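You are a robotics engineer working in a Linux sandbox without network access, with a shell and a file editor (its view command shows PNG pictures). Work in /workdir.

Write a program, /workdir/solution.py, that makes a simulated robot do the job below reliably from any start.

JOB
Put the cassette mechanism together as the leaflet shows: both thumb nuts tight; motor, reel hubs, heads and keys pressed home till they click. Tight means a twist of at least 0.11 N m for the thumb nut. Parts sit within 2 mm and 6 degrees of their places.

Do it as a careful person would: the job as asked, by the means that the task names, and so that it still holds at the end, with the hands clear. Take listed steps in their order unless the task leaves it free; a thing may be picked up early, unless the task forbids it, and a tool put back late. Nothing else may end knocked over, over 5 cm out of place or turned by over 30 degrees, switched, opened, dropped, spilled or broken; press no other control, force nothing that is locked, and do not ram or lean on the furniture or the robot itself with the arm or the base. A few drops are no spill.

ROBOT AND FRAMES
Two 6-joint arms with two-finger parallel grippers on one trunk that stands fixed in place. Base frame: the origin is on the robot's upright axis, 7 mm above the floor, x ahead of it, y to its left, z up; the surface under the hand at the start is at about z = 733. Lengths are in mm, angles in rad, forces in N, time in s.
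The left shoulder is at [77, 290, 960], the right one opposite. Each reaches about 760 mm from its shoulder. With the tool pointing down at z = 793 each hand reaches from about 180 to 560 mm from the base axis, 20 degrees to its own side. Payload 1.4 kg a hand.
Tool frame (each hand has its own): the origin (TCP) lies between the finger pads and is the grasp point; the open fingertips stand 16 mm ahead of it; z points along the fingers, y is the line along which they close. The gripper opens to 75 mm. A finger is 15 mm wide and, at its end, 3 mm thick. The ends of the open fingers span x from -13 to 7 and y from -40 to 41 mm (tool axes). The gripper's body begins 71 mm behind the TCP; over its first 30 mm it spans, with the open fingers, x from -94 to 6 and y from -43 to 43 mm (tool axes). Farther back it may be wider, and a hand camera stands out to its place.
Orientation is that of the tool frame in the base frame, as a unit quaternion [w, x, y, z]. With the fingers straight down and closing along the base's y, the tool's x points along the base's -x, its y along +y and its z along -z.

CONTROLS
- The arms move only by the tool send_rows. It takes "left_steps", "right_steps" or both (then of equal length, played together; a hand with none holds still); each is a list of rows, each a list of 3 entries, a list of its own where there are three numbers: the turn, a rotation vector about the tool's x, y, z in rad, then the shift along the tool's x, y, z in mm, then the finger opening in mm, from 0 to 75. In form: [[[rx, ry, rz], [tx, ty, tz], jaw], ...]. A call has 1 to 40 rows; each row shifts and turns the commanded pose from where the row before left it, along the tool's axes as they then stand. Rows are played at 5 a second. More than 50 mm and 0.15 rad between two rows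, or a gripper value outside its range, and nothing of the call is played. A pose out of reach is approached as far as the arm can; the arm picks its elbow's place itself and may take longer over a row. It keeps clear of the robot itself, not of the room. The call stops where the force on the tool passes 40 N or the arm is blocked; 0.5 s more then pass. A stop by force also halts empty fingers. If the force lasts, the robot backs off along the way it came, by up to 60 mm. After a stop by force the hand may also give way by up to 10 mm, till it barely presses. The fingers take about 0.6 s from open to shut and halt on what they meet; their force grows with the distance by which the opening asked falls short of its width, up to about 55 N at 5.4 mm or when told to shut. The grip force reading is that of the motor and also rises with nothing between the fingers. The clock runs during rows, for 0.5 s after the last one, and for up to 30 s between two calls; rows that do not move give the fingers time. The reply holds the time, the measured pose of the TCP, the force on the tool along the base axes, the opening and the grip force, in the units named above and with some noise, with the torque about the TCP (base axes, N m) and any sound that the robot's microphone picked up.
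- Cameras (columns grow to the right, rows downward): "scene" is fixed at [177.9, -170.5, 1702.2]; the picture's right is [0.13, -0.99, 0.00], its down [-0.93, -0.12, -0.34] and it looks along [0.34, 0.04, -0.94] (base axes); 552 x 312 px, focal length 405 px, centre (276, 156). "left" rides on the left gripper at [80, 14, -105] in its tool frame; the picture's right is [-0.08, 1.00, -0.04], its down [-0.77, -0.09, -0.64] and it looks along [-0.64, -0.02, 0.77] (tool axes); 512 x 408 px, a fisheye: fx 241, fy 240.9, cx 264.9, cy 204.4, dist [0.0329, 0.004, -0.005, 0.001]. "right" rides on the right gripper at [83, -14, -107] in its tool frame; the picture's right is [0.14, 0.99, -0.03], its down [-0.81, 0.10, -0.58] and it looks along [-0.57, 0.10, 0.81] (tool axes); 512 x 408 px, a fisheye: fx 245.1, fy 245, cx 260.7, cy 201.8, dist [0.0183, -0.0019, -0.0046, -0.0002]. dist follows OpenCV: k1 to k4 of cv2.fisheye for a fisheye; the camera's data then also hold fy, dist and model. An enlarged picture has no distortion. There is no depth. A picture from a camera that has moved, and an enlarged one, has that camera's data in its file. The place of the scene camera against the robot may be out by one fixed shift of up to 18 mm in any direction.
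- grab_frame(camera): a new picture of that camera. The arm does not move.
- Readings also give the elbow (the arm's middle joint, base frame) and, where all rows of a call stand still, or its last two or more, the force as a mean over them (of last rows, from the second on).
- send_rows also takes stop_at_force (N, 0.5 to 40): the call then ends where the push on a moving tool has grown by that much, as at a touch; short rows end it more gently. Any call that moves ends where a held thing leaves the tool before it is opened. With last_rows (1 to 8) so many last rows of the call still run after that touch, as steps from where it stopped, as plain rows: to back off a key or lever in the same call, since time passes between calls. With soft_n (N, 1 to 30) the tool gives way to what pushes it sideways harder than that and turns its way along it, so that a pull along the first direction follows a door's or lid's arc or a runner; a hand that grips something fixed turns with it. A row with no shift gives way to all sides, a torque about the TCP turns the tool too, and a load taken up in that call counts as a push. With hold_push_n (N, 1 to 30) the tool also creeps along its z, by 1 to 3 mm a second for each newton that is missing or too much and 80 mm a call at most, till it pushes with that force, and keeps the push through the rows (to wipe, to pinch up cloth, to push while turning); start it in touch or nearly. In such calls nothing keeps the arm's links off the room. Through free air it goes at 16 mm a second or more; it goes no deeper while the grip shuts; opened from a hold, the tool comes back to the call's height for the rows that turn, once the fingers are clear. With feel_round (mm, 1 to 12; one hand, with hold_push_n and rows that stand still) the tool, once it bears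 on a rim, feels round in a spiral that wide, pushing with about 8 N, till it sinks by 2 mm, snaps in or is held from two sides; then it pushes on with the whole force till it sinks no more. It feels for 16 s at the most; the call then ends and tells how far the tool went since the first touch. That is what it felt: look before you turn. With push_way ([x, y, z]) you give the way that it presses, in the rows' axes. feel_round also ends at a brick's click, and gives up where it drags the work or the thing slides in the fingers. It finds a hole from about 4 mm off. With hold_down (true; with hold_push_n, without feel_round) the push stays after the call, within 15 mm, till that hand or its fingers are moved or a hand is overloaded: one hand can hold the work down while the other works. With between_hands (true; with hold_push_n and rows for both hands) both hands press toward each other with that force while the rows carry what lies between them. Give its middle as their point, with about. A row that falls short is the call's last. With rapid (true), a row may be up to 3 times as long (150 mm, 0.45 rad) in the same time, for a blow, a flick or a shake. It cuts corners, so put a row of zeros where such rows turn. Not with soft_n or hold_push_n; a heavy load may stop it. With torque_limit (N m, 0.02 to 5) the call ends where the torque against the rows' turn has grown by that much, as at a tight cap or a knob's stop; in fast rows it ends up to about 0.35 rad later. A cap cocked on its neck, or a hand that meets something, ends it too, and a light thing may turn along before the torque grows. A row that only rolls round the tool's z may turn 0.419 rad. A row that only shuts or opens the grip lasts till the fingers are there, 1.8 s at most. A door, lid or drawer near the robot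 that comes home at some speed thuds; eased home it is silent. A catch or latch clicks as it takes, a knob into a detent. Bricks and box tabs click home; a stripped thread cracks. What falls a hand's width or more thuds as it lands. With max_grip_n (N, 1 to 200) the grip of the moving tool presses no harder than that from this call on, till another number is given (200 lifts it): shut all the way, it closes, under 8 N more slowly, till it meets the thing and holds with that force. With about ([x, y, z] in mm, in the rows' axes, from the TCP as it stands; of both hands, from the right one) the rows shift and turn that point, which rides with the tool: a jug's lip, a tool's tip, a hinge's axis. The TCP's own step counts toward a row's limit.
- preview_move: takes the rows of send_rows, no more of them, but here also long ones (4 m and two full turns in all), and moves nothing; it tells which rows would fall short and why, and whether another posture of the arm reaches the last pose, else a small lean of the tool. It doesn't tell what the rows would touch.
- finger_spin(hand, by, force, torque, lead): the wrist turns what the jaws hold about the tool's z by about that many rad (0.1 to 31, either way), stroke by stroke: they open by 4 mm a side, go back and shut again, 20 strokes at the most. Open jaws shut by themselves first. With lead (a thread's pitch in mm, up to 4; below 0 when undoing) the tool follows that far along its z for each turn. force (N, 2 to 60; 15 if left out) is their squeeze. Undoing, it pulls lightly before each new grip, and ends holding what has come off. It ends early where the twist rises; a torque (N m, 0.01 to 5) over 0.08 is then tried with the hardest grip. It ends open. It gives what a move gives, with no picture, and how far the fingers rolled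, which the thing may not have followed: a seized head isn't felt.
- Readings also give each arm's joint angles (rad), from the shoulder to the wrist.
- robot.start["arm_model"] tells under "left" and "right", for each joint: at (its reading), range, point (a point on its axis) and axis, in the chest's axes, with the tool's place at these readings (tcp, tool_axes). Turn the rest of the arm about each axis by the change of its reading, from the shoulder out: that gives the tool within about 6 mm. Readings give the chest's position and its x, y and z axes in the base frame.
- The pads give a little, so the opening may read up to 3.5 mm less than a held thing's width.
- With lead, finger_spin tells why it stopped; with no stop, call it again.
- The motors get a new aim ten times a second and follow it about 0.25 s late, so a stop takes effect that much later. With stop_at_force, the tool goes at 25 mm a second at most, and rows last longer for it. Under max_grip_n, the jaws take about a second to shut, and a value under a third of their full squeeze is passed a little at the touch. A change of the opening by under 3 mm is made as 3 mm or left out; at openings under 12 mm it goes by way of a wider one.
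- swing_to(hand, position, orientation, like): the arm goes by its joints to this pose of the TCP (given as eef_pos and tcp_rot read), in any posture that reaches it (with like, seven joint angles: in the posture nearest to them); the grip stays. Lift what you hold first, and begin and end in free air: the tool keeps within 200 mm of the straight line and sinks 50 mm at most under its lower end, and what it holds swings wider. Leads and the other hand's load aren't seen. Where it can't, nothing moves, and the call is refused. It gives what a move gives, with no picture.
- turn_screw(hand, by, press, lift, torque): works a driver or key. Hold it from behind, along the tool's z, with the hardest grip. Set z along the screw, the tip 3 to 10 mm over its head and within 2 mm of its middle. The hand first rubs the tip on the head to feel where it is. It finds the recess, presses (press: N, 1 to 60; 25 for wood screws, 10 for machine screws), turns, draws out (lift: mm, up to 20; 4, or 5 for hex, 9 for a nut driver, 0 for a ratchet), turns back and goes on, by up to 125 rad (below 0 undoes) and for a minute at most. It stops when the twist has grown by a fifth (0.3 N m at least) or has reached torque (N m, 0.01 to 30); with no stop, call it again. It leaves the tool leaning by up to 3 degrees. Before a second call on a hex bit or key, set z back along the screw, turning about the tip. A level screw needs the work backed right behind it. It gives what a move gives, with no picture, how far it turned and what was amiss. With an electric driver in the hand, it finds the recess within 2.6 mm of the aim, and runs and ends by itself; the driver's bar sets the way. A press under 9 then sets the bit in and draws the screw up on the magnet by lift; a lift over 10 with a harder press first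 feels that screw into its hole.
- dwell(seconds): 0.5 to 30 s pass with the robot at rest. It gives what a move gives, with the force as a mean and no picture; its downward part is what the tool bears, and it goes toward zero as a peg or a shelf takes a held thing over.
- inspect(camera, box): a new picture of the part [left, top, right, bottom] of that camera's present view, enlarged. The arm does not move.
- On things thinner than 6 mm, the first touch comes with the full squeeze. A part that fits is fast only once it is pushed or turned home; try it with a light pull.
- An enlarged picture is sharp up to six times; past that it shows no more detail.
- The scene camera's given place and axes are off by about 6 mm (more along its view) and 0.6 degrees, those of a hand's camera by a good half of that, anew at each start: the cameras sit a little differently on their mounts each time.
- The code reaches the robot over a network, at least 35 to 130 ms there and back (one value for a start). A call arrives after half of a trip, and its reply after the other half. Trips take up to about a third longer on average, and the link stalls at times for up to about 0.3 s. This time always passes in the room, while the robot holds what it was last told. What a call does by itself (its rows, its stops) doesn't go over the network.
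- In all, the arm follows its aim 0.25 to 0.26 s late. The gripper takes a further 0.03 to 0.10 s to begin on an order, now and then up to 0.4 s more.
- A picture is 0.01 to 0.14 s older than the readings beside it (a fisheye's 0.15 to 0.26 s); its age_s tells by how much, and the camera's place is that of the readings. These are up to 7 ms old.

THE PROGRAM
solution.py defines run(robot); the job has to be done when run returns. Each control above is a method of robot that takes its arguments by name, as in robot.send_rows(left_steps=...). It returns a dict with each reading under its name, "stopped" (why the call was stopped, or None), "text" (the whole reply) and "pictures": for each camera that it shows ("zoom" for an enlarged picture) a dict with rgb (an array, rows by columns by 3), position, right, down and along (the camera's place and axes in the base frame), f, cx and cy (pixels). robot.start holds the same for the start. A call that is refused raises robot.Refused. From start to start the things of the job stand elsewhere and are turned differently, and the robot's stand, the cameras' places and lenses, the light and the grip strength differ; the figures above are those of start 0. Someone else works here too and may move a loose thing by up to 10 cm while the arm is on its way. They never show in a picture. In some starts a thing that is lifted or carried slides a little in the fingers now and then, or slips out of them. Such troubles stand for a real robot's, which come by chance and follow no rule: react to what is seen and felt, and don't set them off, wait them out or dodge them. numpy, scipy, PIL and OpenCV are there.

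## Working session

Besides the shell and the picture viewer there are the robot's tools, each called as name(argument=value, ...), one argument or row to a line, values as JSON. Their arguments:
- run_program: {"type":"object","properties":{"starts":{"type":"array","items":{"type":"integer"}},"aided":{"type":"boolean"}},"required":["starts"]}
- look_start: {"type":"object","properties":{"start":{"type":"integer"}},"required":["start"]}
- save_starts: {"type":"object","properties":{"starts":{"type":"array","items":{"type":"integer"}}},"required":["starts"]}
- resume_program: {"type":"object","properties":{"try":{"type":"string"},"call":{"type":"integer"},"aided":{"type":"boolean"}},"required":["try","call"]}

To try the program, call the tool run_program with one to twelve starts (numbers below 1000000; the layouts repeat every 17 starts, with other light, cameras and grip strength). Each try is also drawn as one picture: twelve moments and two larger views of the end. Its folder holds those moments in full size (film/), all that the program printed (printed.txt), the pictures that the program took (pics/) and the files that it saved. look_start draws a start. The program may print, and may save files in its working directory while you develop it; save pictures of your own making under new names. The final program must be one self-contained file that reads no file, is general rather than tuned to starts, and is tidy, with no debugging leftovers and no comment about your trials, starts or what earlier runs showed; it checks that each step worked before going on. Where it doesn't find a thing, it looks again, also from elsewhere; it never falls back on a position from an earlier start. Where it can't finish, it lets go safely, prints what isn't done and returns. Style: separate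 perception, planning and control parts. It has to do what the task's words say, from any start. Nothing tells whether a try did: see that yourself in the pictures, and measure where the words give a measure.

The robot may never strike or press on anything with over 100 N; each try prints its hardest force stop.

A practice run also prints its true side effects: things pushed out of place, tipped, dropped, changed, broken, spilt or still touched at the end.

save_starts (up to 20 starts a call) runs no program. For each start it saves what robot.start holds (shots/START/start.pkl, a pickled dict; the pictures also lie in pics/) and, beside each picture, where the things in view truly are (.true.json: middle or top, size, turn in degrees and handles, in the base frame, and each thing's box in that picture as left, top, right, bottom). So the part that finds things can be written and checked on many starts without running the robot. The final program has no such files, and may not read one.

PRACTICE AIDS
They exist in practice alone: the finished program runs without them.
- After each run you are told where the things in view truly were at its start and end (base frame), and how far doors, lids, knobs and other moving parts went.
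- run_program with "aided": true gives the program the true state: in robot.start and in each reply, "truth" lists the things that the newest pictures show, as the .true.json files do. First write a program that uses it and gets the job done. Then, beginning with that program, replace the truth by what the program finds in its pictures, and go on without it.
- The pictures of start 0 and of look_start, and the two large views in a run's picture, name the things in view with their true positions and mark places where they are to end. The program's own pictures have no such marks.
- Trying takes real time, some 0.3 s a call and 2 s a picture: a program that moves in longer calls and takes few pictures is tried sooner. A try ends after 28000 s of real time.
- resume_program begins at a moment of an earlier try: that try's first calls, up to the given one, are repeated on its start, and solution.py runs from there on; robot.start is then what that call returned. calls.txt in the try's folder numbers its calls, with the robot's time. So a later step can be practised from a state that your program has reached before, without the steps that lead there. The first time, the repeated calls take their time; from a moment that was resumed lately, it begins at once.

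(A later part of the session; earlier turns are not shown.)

```bash
cd /workdir && ls -la . src tools exp data runs && wc -l src/*.py
```

```text
.:
total 76
drwxr-xr-x 11 agent agent  4096 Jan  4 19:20 .
drwxr-xr-x 22 root  root   4096 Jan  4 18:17 ..
drwxr-xr-x  2 agent agent  4096 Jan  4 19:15 __pycache__
drwxr-xr-x  2 agent agent  4096 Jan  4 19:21 data
drwxr-xr-x  2 agent agent  4096 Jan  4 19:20 exp
drwxr-xr-x  2 agent agent  4096 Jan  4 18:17 pics
drwxr-xr-x 18 agent agent  4096 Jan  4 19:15 runs
drwxr-xr-x 39 agent agent  4096 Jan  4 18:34 shots
-rw-r--r--  1 agent agent 24743 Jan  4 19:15 solution.py
drwxr-xr-x  2 agent agent  4096 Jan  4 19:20 src
drwxr-xr-x  3 agent agent  4096 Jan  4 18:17 start0
drwxr-xr-x  2 agent agent  4096 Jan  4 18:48 tools

data:
total 568232
drwxr-xr-x  2 agent agent      4096 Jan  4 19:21 .
drwxr-xr-x 11 agent agent      4096 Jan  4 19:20 ..
-rw-r--r--  1 agent agent  57260467 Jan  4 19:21 008_start0.pkl
-rw-r--r--  1 agent agent  57262951 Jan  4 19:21 008_start12.pkl
-rw-r--r--  1 agent agent  57259940 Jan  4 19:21 008_start16.pkl
-rw-r--r--  1 agent agent  57260339 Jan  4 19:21 008_start8.pkl
-rw-r--r--  1 agent agent  57260336 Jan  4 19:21 008_start9.pkl
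-rw-r--r--  1 agent agent  96927728 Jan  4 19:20 009_start12.pkl
-rw-r--r--  1 agent agent 101681916 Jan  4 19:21 009_start6.pkl
-rw-r--r--  1 agent agent  96923209 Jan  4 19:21 009_start8.pkl

exp:
total 48
drwxr-xr-x  2 agent agent 4096 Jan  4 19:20 .
drwxr-xr-x 11 agent agent 4096 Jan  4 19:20 ..
-rw-r--r--  1 agent agent 2805 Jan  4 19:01 ch2.py
-rw-r--r--  1 agent agent 2448 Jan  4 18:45 chassis_ba.py
-rw-r--r--  1 agent agent  499 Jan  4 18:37 e1.py
-rw-r--r--  1 agent agent 1941 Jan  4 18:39 e2.py
-rw-r--r--  1 agent agent 1376 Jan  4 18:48 e3.py
-rw-r--r--  1 agent agent 1828 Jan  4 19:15 e4.py
-rw-r--r--  1 agent agent 2625 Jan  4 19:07 kin.py
-rw-r--r--  1 agent agent 2667 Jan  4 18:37 lib0.py
-rw-r--r--  1 agent agent 3921 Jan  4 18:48 lib1.py
-rw-r--r--  1 agent agent 1675 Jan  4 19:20 prep.py

runs:
total 72
drwxr-xr-x 18 agent agent 4096 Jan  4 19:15 .
drwxr-xr-x 11 agent agent 4096 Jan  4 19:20 ..
drwxr-xr-x  4 agent agent 4096 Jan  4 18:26 002_start13
drwxr-xr-x  3 agent agent 4096 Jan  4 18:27 003_start4
drwxr-xr-x  4 agent agent 4096 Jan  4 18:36 005_start0
drwxr-xr-x  4 agent agent 4096 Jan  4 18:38 006_start0
drwxr-xr-x  4 agent agent 4096 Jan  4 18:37 006_start16
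drwxr-xr-x  4 agent agent 4096 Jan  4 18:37 006_start4
drwxr-xr-x  4 agent agent 4096 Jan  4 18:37 006_start6
drwxr-xr-x  4 agent agent 4096 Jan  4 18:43 007_start4
drwxr-xr-x  4 agent agent 4096 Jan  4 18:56 008_start0
drwxr-xr-x  4 agent agent 4096 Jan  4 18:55 008_start12
drwxr-xr-x  4 agent agent 4096 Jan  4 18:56 008_start16
drwxr-xr-x  4 agent agent 4096 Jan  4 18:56 008_start8
drwxr-xr-x  4 agent agent 4096 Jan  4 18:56 008_start9
drwxr-xr-x  4 agent agent 4096 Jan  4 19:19 009_start12
drwxr-xr-x  4 agent agent 4096 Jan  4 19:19 009_start6
drwxr-xr-x  4 agent agent 4096 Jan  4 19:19 009_start8

src:
total 48
drwxr-xr-x  2 agent agent 4096 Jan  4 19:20 .
drwxr-xr-x 11 agent agent 4096 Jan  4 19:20 ..
-rw-r--r--  1 agent agent 2200 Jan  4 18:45 s10_geometry.py
-rw-r--r--  1 agent agent 2860 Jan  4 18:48 s15_kinematics.py
-rw-r--r--  1 agent agent 6642 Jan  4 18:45 s20_shapes.py
-rw-r--r--  1 agent agent 1912 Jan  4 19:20 s30_things.py
-rw-r--r--  1 agent agent 9836 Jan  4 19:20 s40_fitting.py
-rw-r--r--  1 agent agent 4341 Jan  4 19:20 s45_calibration.py

tools:
total 24
drwxr-xr-x  2 agent agent 4096 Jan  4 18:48 .
drwxr-xr-x 11 agent agent 4096 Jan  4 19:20 ..
-rw-r--r--  1 agent agent  800 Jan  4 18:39 lm.py
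-rw-r--r--  1 agent agent 2999 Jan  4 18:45 load.py
-rwxr-xr-x  1 agent agent   99 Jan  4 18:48 mk.sh
-rw-r--r--  1 agent agent  603 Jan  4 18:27 mont.py
   88 src/s10_geometry.py
   58 src/s15_kinematics.py
  129 src/s20_shapes.py
   40 src/s30_things.py
  189 src/s40_fitting.py
   85 src/s45_calibration.py
  589 total
```

```bash
cd /workdir && cat src/s10_geometry.py src/s15_kinematics.py src/s20_shapes.py src/s30_things.py
```

```text
import copy
import itertools
from collections import namedtuple

import cv2
import numpy as np
from scipy.optimize import least_squares
from scipy.spatial.transform import Rotation

# =====================================================================================
# GEOMETRY
# =====================================================================================

EX, EY, EZ = np.eye(3)
DEG = np.pi / 180


def unit(v):
    v = np.asarray(v, float)
    return v / (np.linalg.norm(v, axis=-1, keepdims=True) + 1e-12)


def rot(vector):
    """Rotation matrix of a rotation vector."""
    return cv2.Rodrigues(np.asarray(vector, float))[0]


def rotvec(matrix):
    return Rotation.from_matrix(matrix[..., :3, :3]).as_rotvec()


def pose(rotation=None, position=(0, 0, 0)):
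    out = np.eye(4)
    if rotation is not None:
        out[:3, :3] = rotation
    out[:3, 3] = position
    return out


def shift(x, y=None, z=None):
    return pose(None, x if y is None else (x, y, z))


def turn(vector, about=(0, 0, 0)):
    """The motion that turns by a rotation vector about a point."""
    rotation = rot(vector)
    return pose(rotation, about - rotation @ np.asarray(about, float))


def inv(frame):
    return pose(frame[:3, :3].T, -frame[:3, :3].T @ frame[:3, 3])


def apply(frame, points):
    return np.asarray(points, float) @ frame[:3, :3].T + frame[:3, 3]


def nudge(frame, step):
    """The frame after a step [turn, shift] along its own axes."""
    return frame @ pose(rot(step[:3]), step[3:6])


def step_between(frame, other):
    """The step [turn, shift], along the axes of frame, that leads to other."""
    change = inv(frame) @ other
    return np.r_[rotvec(change), change[:3, 3]]


def angle_between(a, b):
    return np.arccos(np.clip(np.dot(unit(a), unit(b)), -1, 1))


def swing(a, b):
    """The shortest rotation vector that takes direction a to direction b."""
    axis = np.cross(a, b)
    if np.linalg.norm(axis) < 1e-9:
        axis = np.cross(a, EX if abs(unit(a)[0]) < 0.9 else EY)
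    return unit(axis) * angle_between(a, b)


def wrap(angle):
    return (angle + np.pi) % (2 * np.pi) - np.pi


def heading(vector):
    return np.arctan2(vector[1], vector[0])


# =====================================================================================
# KINEMATICS. Joints: azimuth, three pitches, wrist swing, roll; the same for both arms.
# =====================================================================================

SIDES = {"left": 1, "right": -1}
ARM_BASE = {hand: np.array([60.0, 300.0 * side, 960.0]) for hand, side in SIDES.items()}
JOINT_AXES = (2, 1, 1, 1, 0, 2)
LINKS = np.array([[20, 0, 0], [0, 0, 264], [-60, 0, 245], [0, 0, 73.8], [0, 0, 0], [44, 0, 166.5]])
JOINT_LOW = np.array([-1.9, -1.2, 0.42, -1.5, -1.45, -2.02])
JOINT_HIGH = np.array([1.9, 2.0, 2.95, 1.5, 1.45, 2.02])


def link_frames(hand, joints):
    """The frames at the far ends of the six links (the last is the tool's), for any array of postures."""
    joints = np.asarray(joints, float)
    frame, frames = shift(ARM_BASE[hand]), []
    for k, axis in enumerate(JOINT_AXES):
        a, b = (axis + 1) % 3, (axis + 2) % 3
        step = np.tile(np.eye(4), joints.shape[:-1] + (1, 1))
        step[..., a, a] = step[..., b, b] = np.cos(joints[..., k])
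        step[..., b, a] = np.sin(joints[..., k])
        step[..., a, b] = -step[..., b, a]
        step[..., :3, 3] = step[..., :3, :3] @ LINKS[k]
        frame = frame @ step
        frames.append(frame)
    return frames


def forward(hand, joints):
    return link_frames(hand, joints)[-1]


def backward(hand, tools):
    """Joints for any array of tool frames; out of reach, the elbow comes out below its range."""
    rotation = tools[..., :3, :3]
    wrist = tools[..., :3, 3] - rotation @ LINKS[5] - ARM_BASE[hand]
    azimuth = np.arctan2(wrist[..., 1], wrist[..., 0])
    cos, sin = np.cos(azimuth)[..., None], np.sin(azimuth)[..., None]
    outward = cos * rotation[..., 0, :] + sin * rotation[..., 1, :]
    sideways = cos * rotation[..., 1, :] - sin * rotation[..., 0, :]
    pitch = np.arctan2(outward[..., 2], rotation[..., 2, 2]) % (2 * np.pi)
    out = np.hypot(wrist[..., 0], wrist[..., 1]) - LINKS[0, 0] - LINKS[3, 2] * np.sin(pitch)
    up = wrist[..., 2] - LINKS[3, 2] * np.cos(pitch)
    upper, lower = np.linalg.norm(LINKS[1:3], axis=1)
    stretch = (out ** 2 + up ** 2 - upper ** 2 - lower ** 2) / (2 * upper * lower)
    bend = np.arccos(np.clip(stretch, -1, 1))
    shoulder = np.arctan2(out, up) - np.arctan2(lower * np.sin(bend), upper + lower * np.cos(bend))
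    elbow = bend - np.arctan2(LINKS[2, 0], LINKS[2, 2]) - np.maximum(stretch - 1, 0)
    return np.stack([azimuth, shoulder, elbow, pitch - shoulder - elbow,
                     -np.arcsin(np.clip(sideways[..., 2], -1, 1)),
                     np.arctan2(sideways[..., 0], sideways[..., 1])], -1)


def joint_room(joints):
    """How far (rad) the tightest joint is from the end of its range; below 0 beyond it."""
    return np.minimum(joints - JOINT_LOW, JOINT_HIGH - joints).min(-1)


# =====================================================================================
# SHAPES: things as unions of convex solids
# =====================================================================================

# Two rings of corners, joined by side faces. style: "sharp", "smooth" (side edges show only
# as an outline), "print" (a flat mark) or "hidden" (hides what is behind it, has no edges).
Solid = namedtuple("Solid", "low high colour style")


def circle(radius, sides=32, at=(0, 0), phase=0.0):
    angles = phase + np.arange(sides) * 2 * np.pi / sides
    return np.c_[np.cos(angles), np.sin(angles)] * radius + at


def oblong(length, width, at=(0, 0), corner=0.0):
    signs = np.array([[1, 1], [-1, 1], [-1, -1], [1, -1]])
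    middles = signs * (length / 2 - corner, width / 2 - corner) + at
    if not corner:
        return middles
    return np.vstack([circle(corner, 16, m, k * np.pi / 2)[:5] for k, m in enumerate(middles)])


def loft(outline, bottom, top, colour, upper=None, style="sharp"):
    upper = outline if upper is None else upper
    ones = np.ones(len(outline))
    return Solid(np.c_[outline, bottom * ones], np.c_[upper, top * ones], colour, style)


def drum(radius, bottom, top, colour, at=(0, 0), upper=None, sides=32):
    upper = radius if upper is None else upper
    return loft(circle(radius, sides, at), bottom, top, colour, circle(upper, sides, at), "smooth")


def mark(outline, height, colour):
    return loft(np.asarray(outline, float), height - 0.02, height + 0.02, colour, style="print")


def moved(solid, frame):
    return solid._replace(low=apply(frame, solid.low), high=apply(frame, solid.high))


def underside(outline, height, colour):
    return moved(mark(outline, -height, colour), turn(np.pi * EX))


class Model:
    """A thing's solids, prepared for drawing, for tests of sight and for fitting its edges."""

    def __init__(self, solids, spacing=1.0):
        self.solids = solids
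        self.corners = np.vstack([np.vstack([s.low, s.high]) for s in solids])
        self.faces, owners, edges, base = [], [], [], 0
        for number, solid in enumerate(solids):
            n, first = len(solid.low), len(self.faces)
            low, high = base + np.arange(n), base + n + np.arange(n)
            for i in range(n):
                j = (i + 1) % n
                self.faces.append([low[i], low[j], high[j], high[i]])
                if solid.style == "print":
                    edges.append((high[i], high[j], first + n + 1, first + n + 1, 1, number))
                elif solid.style != "hidden":
                    edges.append((low[i], low[j], first + i, first + n, 1, number))
                    edges.append((high[i], high[j], first + i, first + n + 1, 1, number))
                    edges.append((low[j], high[j], first + i, first + j, solid.style == "sharp", number))
            self.faces += [list(low[::-1]), list(high)]
            owners += [number] * (n + 2)
            base += 2 * n
        self.owner = np.array(owners)
        self.first_face = np.searchsorted(self.owner, np.arange(len(solids)))
        rings = [self.corners[face] for face in self.faces]
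        self.face_middle = np.array([ring.mean(0) for ring in rings])
        self.normals = unit([np.cross(ring, np.roll(ring, -1, 0)).sum(0) for ring in rings])
        self.offsets = (self.normals * self.face_middle).sum(1)
        self.middle = (self.corners.min(0) + self.corners.max(0)) / 2
        self.radius = np.linalg.norm(self.corners - self.middle, axis=1).max()
        self._sample_edges(np.array(edges, int).reshape(-1, 6), spacing)

    def _sample_edges(self, edges, spacing):
        """Spread points along the edges; drop those buried in, or flush with, another solid."""
        lengths = np.linalg.norm(self.corners[edges[:, 1]] - self.corners[edges[:, 0]], axis=1)
        counts = np.maximum(1, np.round(lengths / spacing)).astype(int)
        share = np.concatenate([(np.arange(n) + 0.5) / n for n in counts] + [[]])
        lengths, edges = np.repeat(lengths / counts, counts), np.repeat(edges, counts, 0)
        start, end = self.corners[edges[:, 0]], self.corners[edges[:, 1]]
        points = start + share[:, None] * (end - start)
        one, other = self.normals[edges[:, 2]], self.normals[edges[:, 3]]
        printed = edges[:, 2] == edges[:, 3]
        cosine = (one * other).sum(1, keepdims=True)
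        over_one = self.contains(points + 0.06 * (one - unit(other - cosine * one)))
        over_other = self.contains(points + 0.06 * (other - unit(one - cosine * other)))
        beyond = self.contains(points + 0.06 * (one + other))
        keep = printed | ~(over_one | over_other) | ((over_one ^ over_other) & beyond)
        edges[over_one & ~printed, 2] = edges[over_one & ~printed, 3]
        edges[over_other & ~printed, 3] = edges[over_other & ~printed, 2]
        self.edges, self.share, self.lengths = edges[keep], share[keep], lengths[keep]
        self.points, self.tangents = points[keep], unit(end - start)[keep]

    def contains(self, points):
        outside = points @ self.normals.T > self.offsets
        inside = ~np.logical_or.reduceat(outside, self.first_face, axis=1)
        return inside[:, [s.style != "print" for s in self.solids]].any(1)

    def scaled(self, factor):
        twin = copy.copy(self)
        for name in ("corners", "face_middle", "offsets", "middle", "radius", "points", "lengths"):
            setattr(twin, name, getattr(self, name) * factor)
        return twin

    def hides(self, eye, points, margin=0.0):
        """Which points the solids, grown by margin, hide from the eye (all in the model's frame)."""
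        rays = (points - eye).astype(np.float32)
        rate = rays @ self.normals.T.astype(np.float32)
        room = (self.offsets + margin - self.normals @ eye).astype(np.float32)
        rate[rate == 0] = 1e-9
        crossing = room / rate
        enter = np.maximum.reduceat(np.where(rate < 0, crossing, 0), self.first_face, axis=1)
        leave = np.minimum.reduceat(np.where(rate > 0, crossing, 1), self.first_face, axis=1)
        return (enter < leave).any(1)

    def visible_edges(self, eye, most=None):
        """Numbers of the edge points that an eye (in the model's frame) sees."""
        facing = self.normals @ eye > self.offsets
        one, other = facing[self.edges[:, 2]], facing[self.edges[:, 3]]
        chosen = np.flatnonzero((one != other) | (one & (self.edges[:, 4] == 1)))
        if most and len(chosen) > most:
            chosen = chosen[np.argsort(chosen * 0.6180339887 % 1)[:most]]
        return chosen[~self.hides(eye, self.points[chosen], -0.04)]


# =====================================================================================
# THE THINGS OF THE JOB, at full size. Chassis axes: x right, y to the back, z up, from the
# plate's top between the reel spindles. A part's origin is the middle of the face it sits on.
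# =====================================================================================

SPINDLES = [(-21.25, 0), (21.25, 0)]
POSTS = [(-56, 8), (50, 16)]
CAM_PIN, IDLER_PIN, FLYWHEEL_PIN, ROLLER_PIN = (-42.05, -26.5), (48.3, -9.9), (80.05, -30.45), (30, -52)
MOTOR_RING = (91.75, 19.8)
HEAD_SLOTS = [(-30, -52), (0, -52)]
KEY_STEMS = [(-46 + 28 * k, -86) for k in range(4)]
CHASSIS_MIDDLE = np.array([19.9, -28.8, 0])


def pin(at, bottom, top, radius=2.0, colour="steel"):
    return [drum(radius, bottom, top - 1.6, colour, at, sides=16),
            drum(radius, top - 1.6, top, colour, at, radius - 1, sides=16)]


def blade(at, bottom, top, colour):
    return [loft(oblong(7.9, 2.8, at), bottom, top - 1.5, colour),
            loft(oblong(7.9, 2.8, at), top - 1.5, top, colour, oblong(7.4, 1.4, at))]


def chassis_solids():
    solids = [loft(oblong(192, 140.5, CHASSIS_MIDDLE[:2]), -5.4, -0.5, "black"),
              loft(oblong(84.2, 19.3, (0, -52.5), 2.4), 0, 8.1, "steel", style="smooth"),
              drum(17.6, 0, 7, "black", MOTOR_RING, sides=48), mark(circle(15.4, 48, MOTOR_RING), 7, "black")]
    solids += [mark(oblong(8.4, 3.2, at), 8.1, "black") for at in HEAD_SLOTS]
    for at in KEY_STEMS:
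        solids += [loft(oblong(14, 14, at), 0, 3, "steel")] + blade(at, 3, 11.45, "steel")
    for at in SPINDLES:
        solids += pin(at, 0, 27.3)
    for at in (CAM_PIN, IDLER_PIN, FLYWHEEL_PIN):
        solids += pin(at, 0, 13.6)
    for at in POSTS:
        solids += [loft(circle(4.55, 6, at, np.pi / 6), 0, 14.75, "brass")] + pin(at, 14.75, 25.9, 2.35, "brass")
    return solids + pin(ROLLER_PIN, 8.1, 20.3)
```

```bash
cd /workdir && cat src/s40_fitting.py src/s45_calibration.py
```

```text
# =====================================================================================
# PERCEPTION: fitting models to pictures
# =====================================================================================

Fit = namedtuple("Fit", "frame support count error information scale")


class View:
    """An undistorted picture, with the camera's frame (x right, y down, z along)."""

    def __init__(self, picture, frame):
        self.rgb = picture["rgb"]
        self.focal = picture["f"]
        self.centre = np.array([picture["cx"], picture["cy"]]) - 0.5
        self.size = np.array(self.rgb.shape[1::-1])
        self.frame = frame
        self.screens = []  # (model, frame, margin) of what may stand before the thing looked at
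        self._slopes = {}

    @property
    def eye(self):
        return self.frame[:3, 3]

    def project(self, points):
        local = (np.asarray(points, float) - self.eye) @ self.frame[:3, :3]
        return local[..., :2] / np.maximum(local[..., 2:], 1e-3) * self.focal + self.centre

    def rays(self, pixels):
        flat = (np.asarray(pixels, float) - self.centre) / self.focal
        return np.concatenate([flat, np.ones_like(flat[..., :1])], -1) @ self.frame[:3, :3].T

    def on_level(self, pixels, height):
        rays = self.rays(pixels)
        return self.eye + rays * (height - self.eye[2]) / np.minimum(rays[..., 2:], -1e-3)

    def shows(self, pixels, border=3):
        return ((pixels > border) & (pixels < self.size - 1 - border)).all(-1)

    def pixels_per_mm(self, point):
        return self.focal / max((point - self.eye) @ self.frame[:3, 2], 1.0)

    def screened(self, points):
        hidden = np.zeros(len(points), bool)
        sight = unit(points - self.eye)
        for model, frame, margin in self.screens:
            middle = apply(frame, model.middle) - self.eye
            near = ~hidden & (middle @ middle - (sight @ middle) ** 2 < (model.radius + margin) ** 2)
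            if near.any():
                back = inv(frame)
                hidden[near] = model.hides(apply(back, self.eye), apply(back, points[near]), margin)
        return hidden

    def slopes(self, blur):
        """Colour gradients along x and y, with dark tones stretched, and their noise level."""
        if blur not in self._slopes:
            tones = cv2.GaussianBlur(18 * np.sqrt(self.rgb.astype(np.float32) + 12), (0, 0), blur)
            across = cv2.Sobel(tones, cv2.CV_32F, 1, 0, scale=blur / 8)
            down = cv2.Sobel(tones, cv2.CV_32F, 0, 1, scale=blur / 8)
            noise = np.median(np.linalg.norm(across[::5, ::5], axis=2))
            self._slopes[blur] = across, down, max(noise, 0.25)
        return self._slopes[blur]

    def edge_profiles(self, pixels, normals, steps, blur):
        """Strength, in noise levels, of edges that run square to the normals, at steps along them."""
        across, down, noise = self.slopes(blur)
        at = (pixels[:, None] + normals[:, None] * steps[:, None]).astype(np.float32)
        gx, gy = (cv2.remap(g, at[..., 0], at[..., 1], cv2.INTER_LINEAR) for g in (across, down))
        nx, ny = normals.astype(np.float32).T[:, :, None, None]
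        square = ((gx * nx + gy * ny) ** 2).sum(2)
        askew = ((gy * nx - gx * ny) ** 2).sum(2)
        return np.sqrt(square) * (square / (square + askew + 1e-9)) ** 2 / noise


def outline(view, model, frame, most=None):
    """Visible edge points of a model: their numbers, pixels, picture normals and lengths (px)."""
    chosen = model.visible_edges(apply(inv(frame), view.eye), most)
    points = apply(frame, model.points[chosen])
    pixels = view.project(points)
    keep = view.shows(pixels)
    keep[keep] = ~view.screened(points[keep])
    chosen, points, pixels = chosen[keep], points[keep], pixels[keep]
    run = (view.project(points + 0.01 * model.tangents[chosen] @ frame[:3, :3].T) - pixels) * 100
    return chosen, pixels, unit(run)[:, ::-1] * (1, -1), np.linalg.norm(run, axis=1) * model.lengths[chosen]


def nearest_edges(view, pixels, normals, reach):
    """Offset along each normal to the likeliest edge within reach, and the belief in it (0..1)."""
    blur = 0.9 if reach < 7 else 1.6
    steps = np.linspace(-reach - 1, reach + 1, 2 * int(min(reach + 4, 30)) + 1)
    profile = view.edge_profiles(pixels, normals, steps, blur)
    before, here, after = profile[:, :-2], profile[:, 1:-1], profile[:, 2:]
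    belief = here ** 2 / (here ** 2 + 16) * ((here >= before) & (here > after) & (here > 2))
    best = (belief * here ** 0.15 * np.exp(-1.5 * (steps[1:-1] / reach) ** 2)).argmax(1)
    pick = np.arange(len(pixels)), best
    bend = np.minimum(before[pick] - 2 * here[pick] + after[pick], -1e-6)
    return steps[best + 1] + 0.5 * (before[pick] - after[pick]) / bend * (steps[1] - steps[0]), belief[pick]


def stiffness(turns, shifts):
    """Information matrix of a guess that is good to so many rad and mm along the thing's axes."""
    return np.diag(1 / np.r_[np.broadcast_to(turns, 3), np.broadcast_to(shifts, 3)] ** 2)


def edge_equations(view, model, frame, reach, most):
    """For each edge point: how a step [turn, shift, growth] moves it, its offset, belief and weight."""
    chosen, pixels, normals, lengths = outline(view, model, frame, most)
    if len(chosen) < 3:
        return np.zeros((0, 7)), np.zeros(0), np.zeros(0), np.zeros(0)
    offsets, belief = nearest_edges(view, pixels, normals, reach)
    relative = inv(view.frame) @ frame
    own = model.points[chosen]
    local = apply(relative, own)
    pull = np.c_[normals, -(normals * local[:, :2]).sum(1) / local[:, 2]] * (view.focal / local[:, 2:])
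    pull = pull @ relative[:3, :3]
    rows = np.c_[np.cross(own, pull), pull, (own * pull).sum(1)]
    return rows, np.where(belief > 0, offsets, 0), belief, np.minimum(lengths / 4, 1)


def fit(views, model, frame, prior, reaches=(8, 5, 3, 2, 2), anchor=None, most=700, resize=False):
    """Pull a model's edges onto those of the views; prior ties the pose to the anchor."""
    anchor = frame if anchor is None else anchor
    tie = np.zeros((7, 7))
    tie[:6, :6], tie[6, 6] = prior, 1e2 if resize else 1e14
    scale, result = 1.0, Fit(frame, 0.0, 0, 9.0, prior, 1.0)
    for reach in reaches:
        sized = model.scaled(scale) if resize else model
        rows, offsets, belief, size = (np.concatenate(column) for column in zip(
            *[edge_equations(view, sized, frame, reach, most) for view in views]))
        if len(rows) < 12:
            return result._replace(support=0.0)
        back = np.r_[step_between(frame, anchor), 0]
        step = np.zeros(7)
        for width in np.array([0.8, 0.5, 0.3, 0.25]) * reach:
            weight = belief * size / (1 + ((offsets - rows @ step) / width) ** 2) ** 2 / (0.4 * reach) ** 2
            information = (rows.T * weight) @ rows + tie
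            step = np.linalg.solve(information, (rows.T * weight) @ offsets + tie @ back)
        frame, scale = nudge(frame, step), scale * (1 + step[6])
        left = offsets - rows @ step
        agree = belief * size * np.exp(-0.5 * (left / 1.2) ** 2)
        result = Fit(frame, agree.sum() / size.sum(), agree.sum(),
                     np.sqrt((agree * left ** 2).sum() / (agree.sum() + 1e-9)), information[:6, :6], scale)
    return result


class EdgeMap:
    """Coarse maps of edges by direction around a point, for trying many poses quickly."""

    DIRECTIONS, SIZE = 12, 192

    def __init__(self, view, point, cell):
        self.view = view
        self.pitch = max(1.0, cell * view.pixels_per_mm(point))
        self.corner = view.project(point) - self.pitch * self.SIZE / 2
        across, down, noise = view.slopes(0.9 if self.pitch < 2.5 else 1.6)
        xx, xy, yy = (across * across).sum(2), (across * down).sum(2), (down * down).sum(2)
        strength = (xx + yy) / (xx + yy + 30 * noise ** 2)
        grow = np.ones((int(self.pitch * 1.5) | 1,) * 2, np.uint8)
        grid = np.c_[np.eye(2) * self.pitch, self.corner]
        maps = []
        for angle in np.arange(self.DIRECTIONS) * np.pi / self.DIRECTIONS:
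            c, s = float(np.cos(angle)), float(np.sin(angle))
            share = (c * c * xx + 2 * c * s * xy + s * s * yy) / (xx + yy + 1e-6)
            coarse = cv2.warpAffine(cv2.dilate(strength * cv2.pow(share, 6), grow), grid, (self.SIZE,) * 2,
                                    flags=cv2.WARP_INVERSE_MAP | cv2.INTER_LINEAR)
            maps.append(cv2.GaussianBlur(coarse, (0, 0), 0.8))
        self.maps = np.array(maps)
        self.maps -= 0.5 * self.maps.mean(0)

    def place(self, model, frame, span):
        """The best level shift of a model by up to span cells: (score, shifted frame)."""
        _, pixels, normals, lengths = outline(self.view, model, frame, 260)
        cells = np.round((pixels - self.corner) / self.pitch).astype(int) - span
        usable = ((cells >= 0) & (cells < self.SIZE - 2 * span)).all(1)
        if usable.sum() < 15:
            return -1.0, frame
        direction = np.round(heading(normals.T) / np.pi * self.DIRECTIONS).astype(int) % self.DIRECTIONS
        windows = np.lib.stride_tricks.sliding_window_view(self.maps, (2 * span + 1,) * 2, (1, 2))
        weights = (lengths[usable] / lengths.sum()).astype(np.float32)
        scores = np.tensordot(weights, windows[direction[usable], cells[usable, 1], cells[usable, 0]], 1)
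        row, column = np.unravel_index(scores.argmax(), scores.shape)
        middle = apply(frame, model.middle)
        aim = self.view.project(middle) + self.pitch * np.array([column - span, row - span])
        return scores.max(), shift(self.view.on_level(aim, middle[2]) - middle) @ frame

    def best(self, model, frames, span, count):
        placed = sorted((self.place(model, frame, span) for frame in frames), key=lambda p: -p[0])
        return placed[:count]


# =====================================================================================
# PERCEPTION: where the hands truly are
# =====================================================================================

# What the motors tell of an arm: its joints, and the side (-1..1) of its play that each lies on.
Posture = namedtuple("Posture", "joints play")
Sighting = namedtuple("Sighting", "hand posture seen")  # seen: the chassis, at unit scale, from the camera


def gravity_torques(hand, joints):
    """Rough torques (N m) of the arm's own weight on its joints."""
    frames = link_frames(hand, joints)
    pivots = [ARM_BASE[hand]] + [frame[..., :3, 3] for frame in frames[:5]]
    middles = [(a + b) / 2 for a, b in zip(pivots, pivots[1:])] + [(frames[5] @ (-40, 0, -105, 1))[..., :3]]
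    weights = 0.00981 * np.array([0, 1.5, 1.0, 0.45, 0.4, 0.7])
    torques = []
    for k, axis in enumerate(JOINT_AXES):
        lever = sum(w * (middle - pivots[k]) for w, middle in zip(weights[k:], middles[k:]))
        torques.append(lever[..., 0] * frames[k][..., 1, axis] - lever[..., 1] * frames[k][..., 0, axis])
    return np.stack(torques, -1)


class Calibration:
    """The arms' errors, the cameras' seats, and the chassis' place and scale, from sightings of it."""

    # Rows: joint offsets, sag for each N m, play (all in degrees), the camera's seat (degrees, mm).
    UNITS = np.array([[DEG] * 6] * 3 + [[DEG] * 3 + [1] * 3])
    USUAL = UNITS * [[0] * 6, [0, 0.06, 0.04, 0.5, 1.1, 0], [-0.12, -0.03, 0, -0.01, -0.03, -0.05], [0] * 6]
    SPREAD = UNITS * [[1, 0.7, 0.7, 2.5, 2.5, 3.5], [1e-3, 0.05, 0.08, 0.4, 0.4, 0.1],
                      [0.04, 0.02, 0.02, 0.02, 0.02, 0.02], [0.25] * 3 + [4] * 3]

    def __init__(self, mounts):
        self.given_mounts = mounts
        self.errors = {hand: self.USUAL.copy() for hand in SIDES}
        self.chassis, self.scale = np.eye(4), 0.96
        self.sightings = []
        self.finger_fits = {}

    def mount(self, hand):
        """The camera's frame in the tool's."""
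        return nudge(self.given_mounts[hand], self.errors[hand][3])

    def true_joints(self, hand, posture):
        offsets, sag, play = self.errors[hand][:3]
        return posture.joints + offsets + sag * gravity_torques(hand, posture.joints) + play * posture.play

    def tool(self, hand, posture):
        return forward(hand, self.true_joints(hand, posture))

    def motor_joints(self, hand, tools):
        """What the motors read when the tool truly is at these frames."""
        wanted = backward(hand, tools)
        return 2 * wanted - self.true_joints(hand, Posture(wanted, 0.0))

    def add(self, hand, posture, seen):
        self.sightings.append(Sighting(hand, posture, pose(seen[:3, :3], seen[:3, 3] / self.scale)))

    def solve(self):
        stacks = {}
        for hand in SIDES:
            own = [s for s in self.sightings if s.hand == hand]
            if own:
                stacks[hand] = (Posture(*np.swapaxes([s.posture for s in own], 0, 1)), np.array([s.seen for s in own]))

        def misfit(x):
            self.chassis, self.scale = pose(rot(x[3] * DEG * EZ), x[:3]), x[4] / 100
            self.errors = dict(zip(SIDES, self.USUAL + self.SPREAD * x[5:].reshape(2, 4, 6)))
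            terms = [x[5:], [(self.scale - 0.96) / 0.05]]
            for hand, (postures, seen) in stacks.items():
                seen = seen.copy()
                seen[:, :3, 3] *= self.scale
                off = shift(-CHASSIS_MIDDLE) @ inv(self.chassis) @ self.tool(hand, postures) @ self.mount(hand)
                off = off @ seen @ shift(CHASSIS_MIDDLE)
                doubt = 0.3 + np.linalg.norm(seen[:, :3, 3], axis=1, keepdims=True) / 1000
                scaled = np.c_[rotvec(off) / 0.007 / doubt, off[:, :3, 3] / doubt].ravel()
                terms.append(scaled / (1 + (scaled / 3) ** 2) ** 0.3)
            for hand, (seen, root) in self.finger_fits.items():
                terms.append(root @ step_between(seen, inv(self.mount(hand))))
            return np.concatenate(terms)

        start = np.r_[self.chassis[:3, 3], heading(self.chassis[:3, 0]) / DEG, self.scale * 100,
                      np.ravel([(self.errors[hand] - self.USUAL) / self.SPREAD for hand in SIDES])]
        misfit(least_squares(misfit, start, method="lm", ftol=1e-4, x_scale=1.0).x)
```

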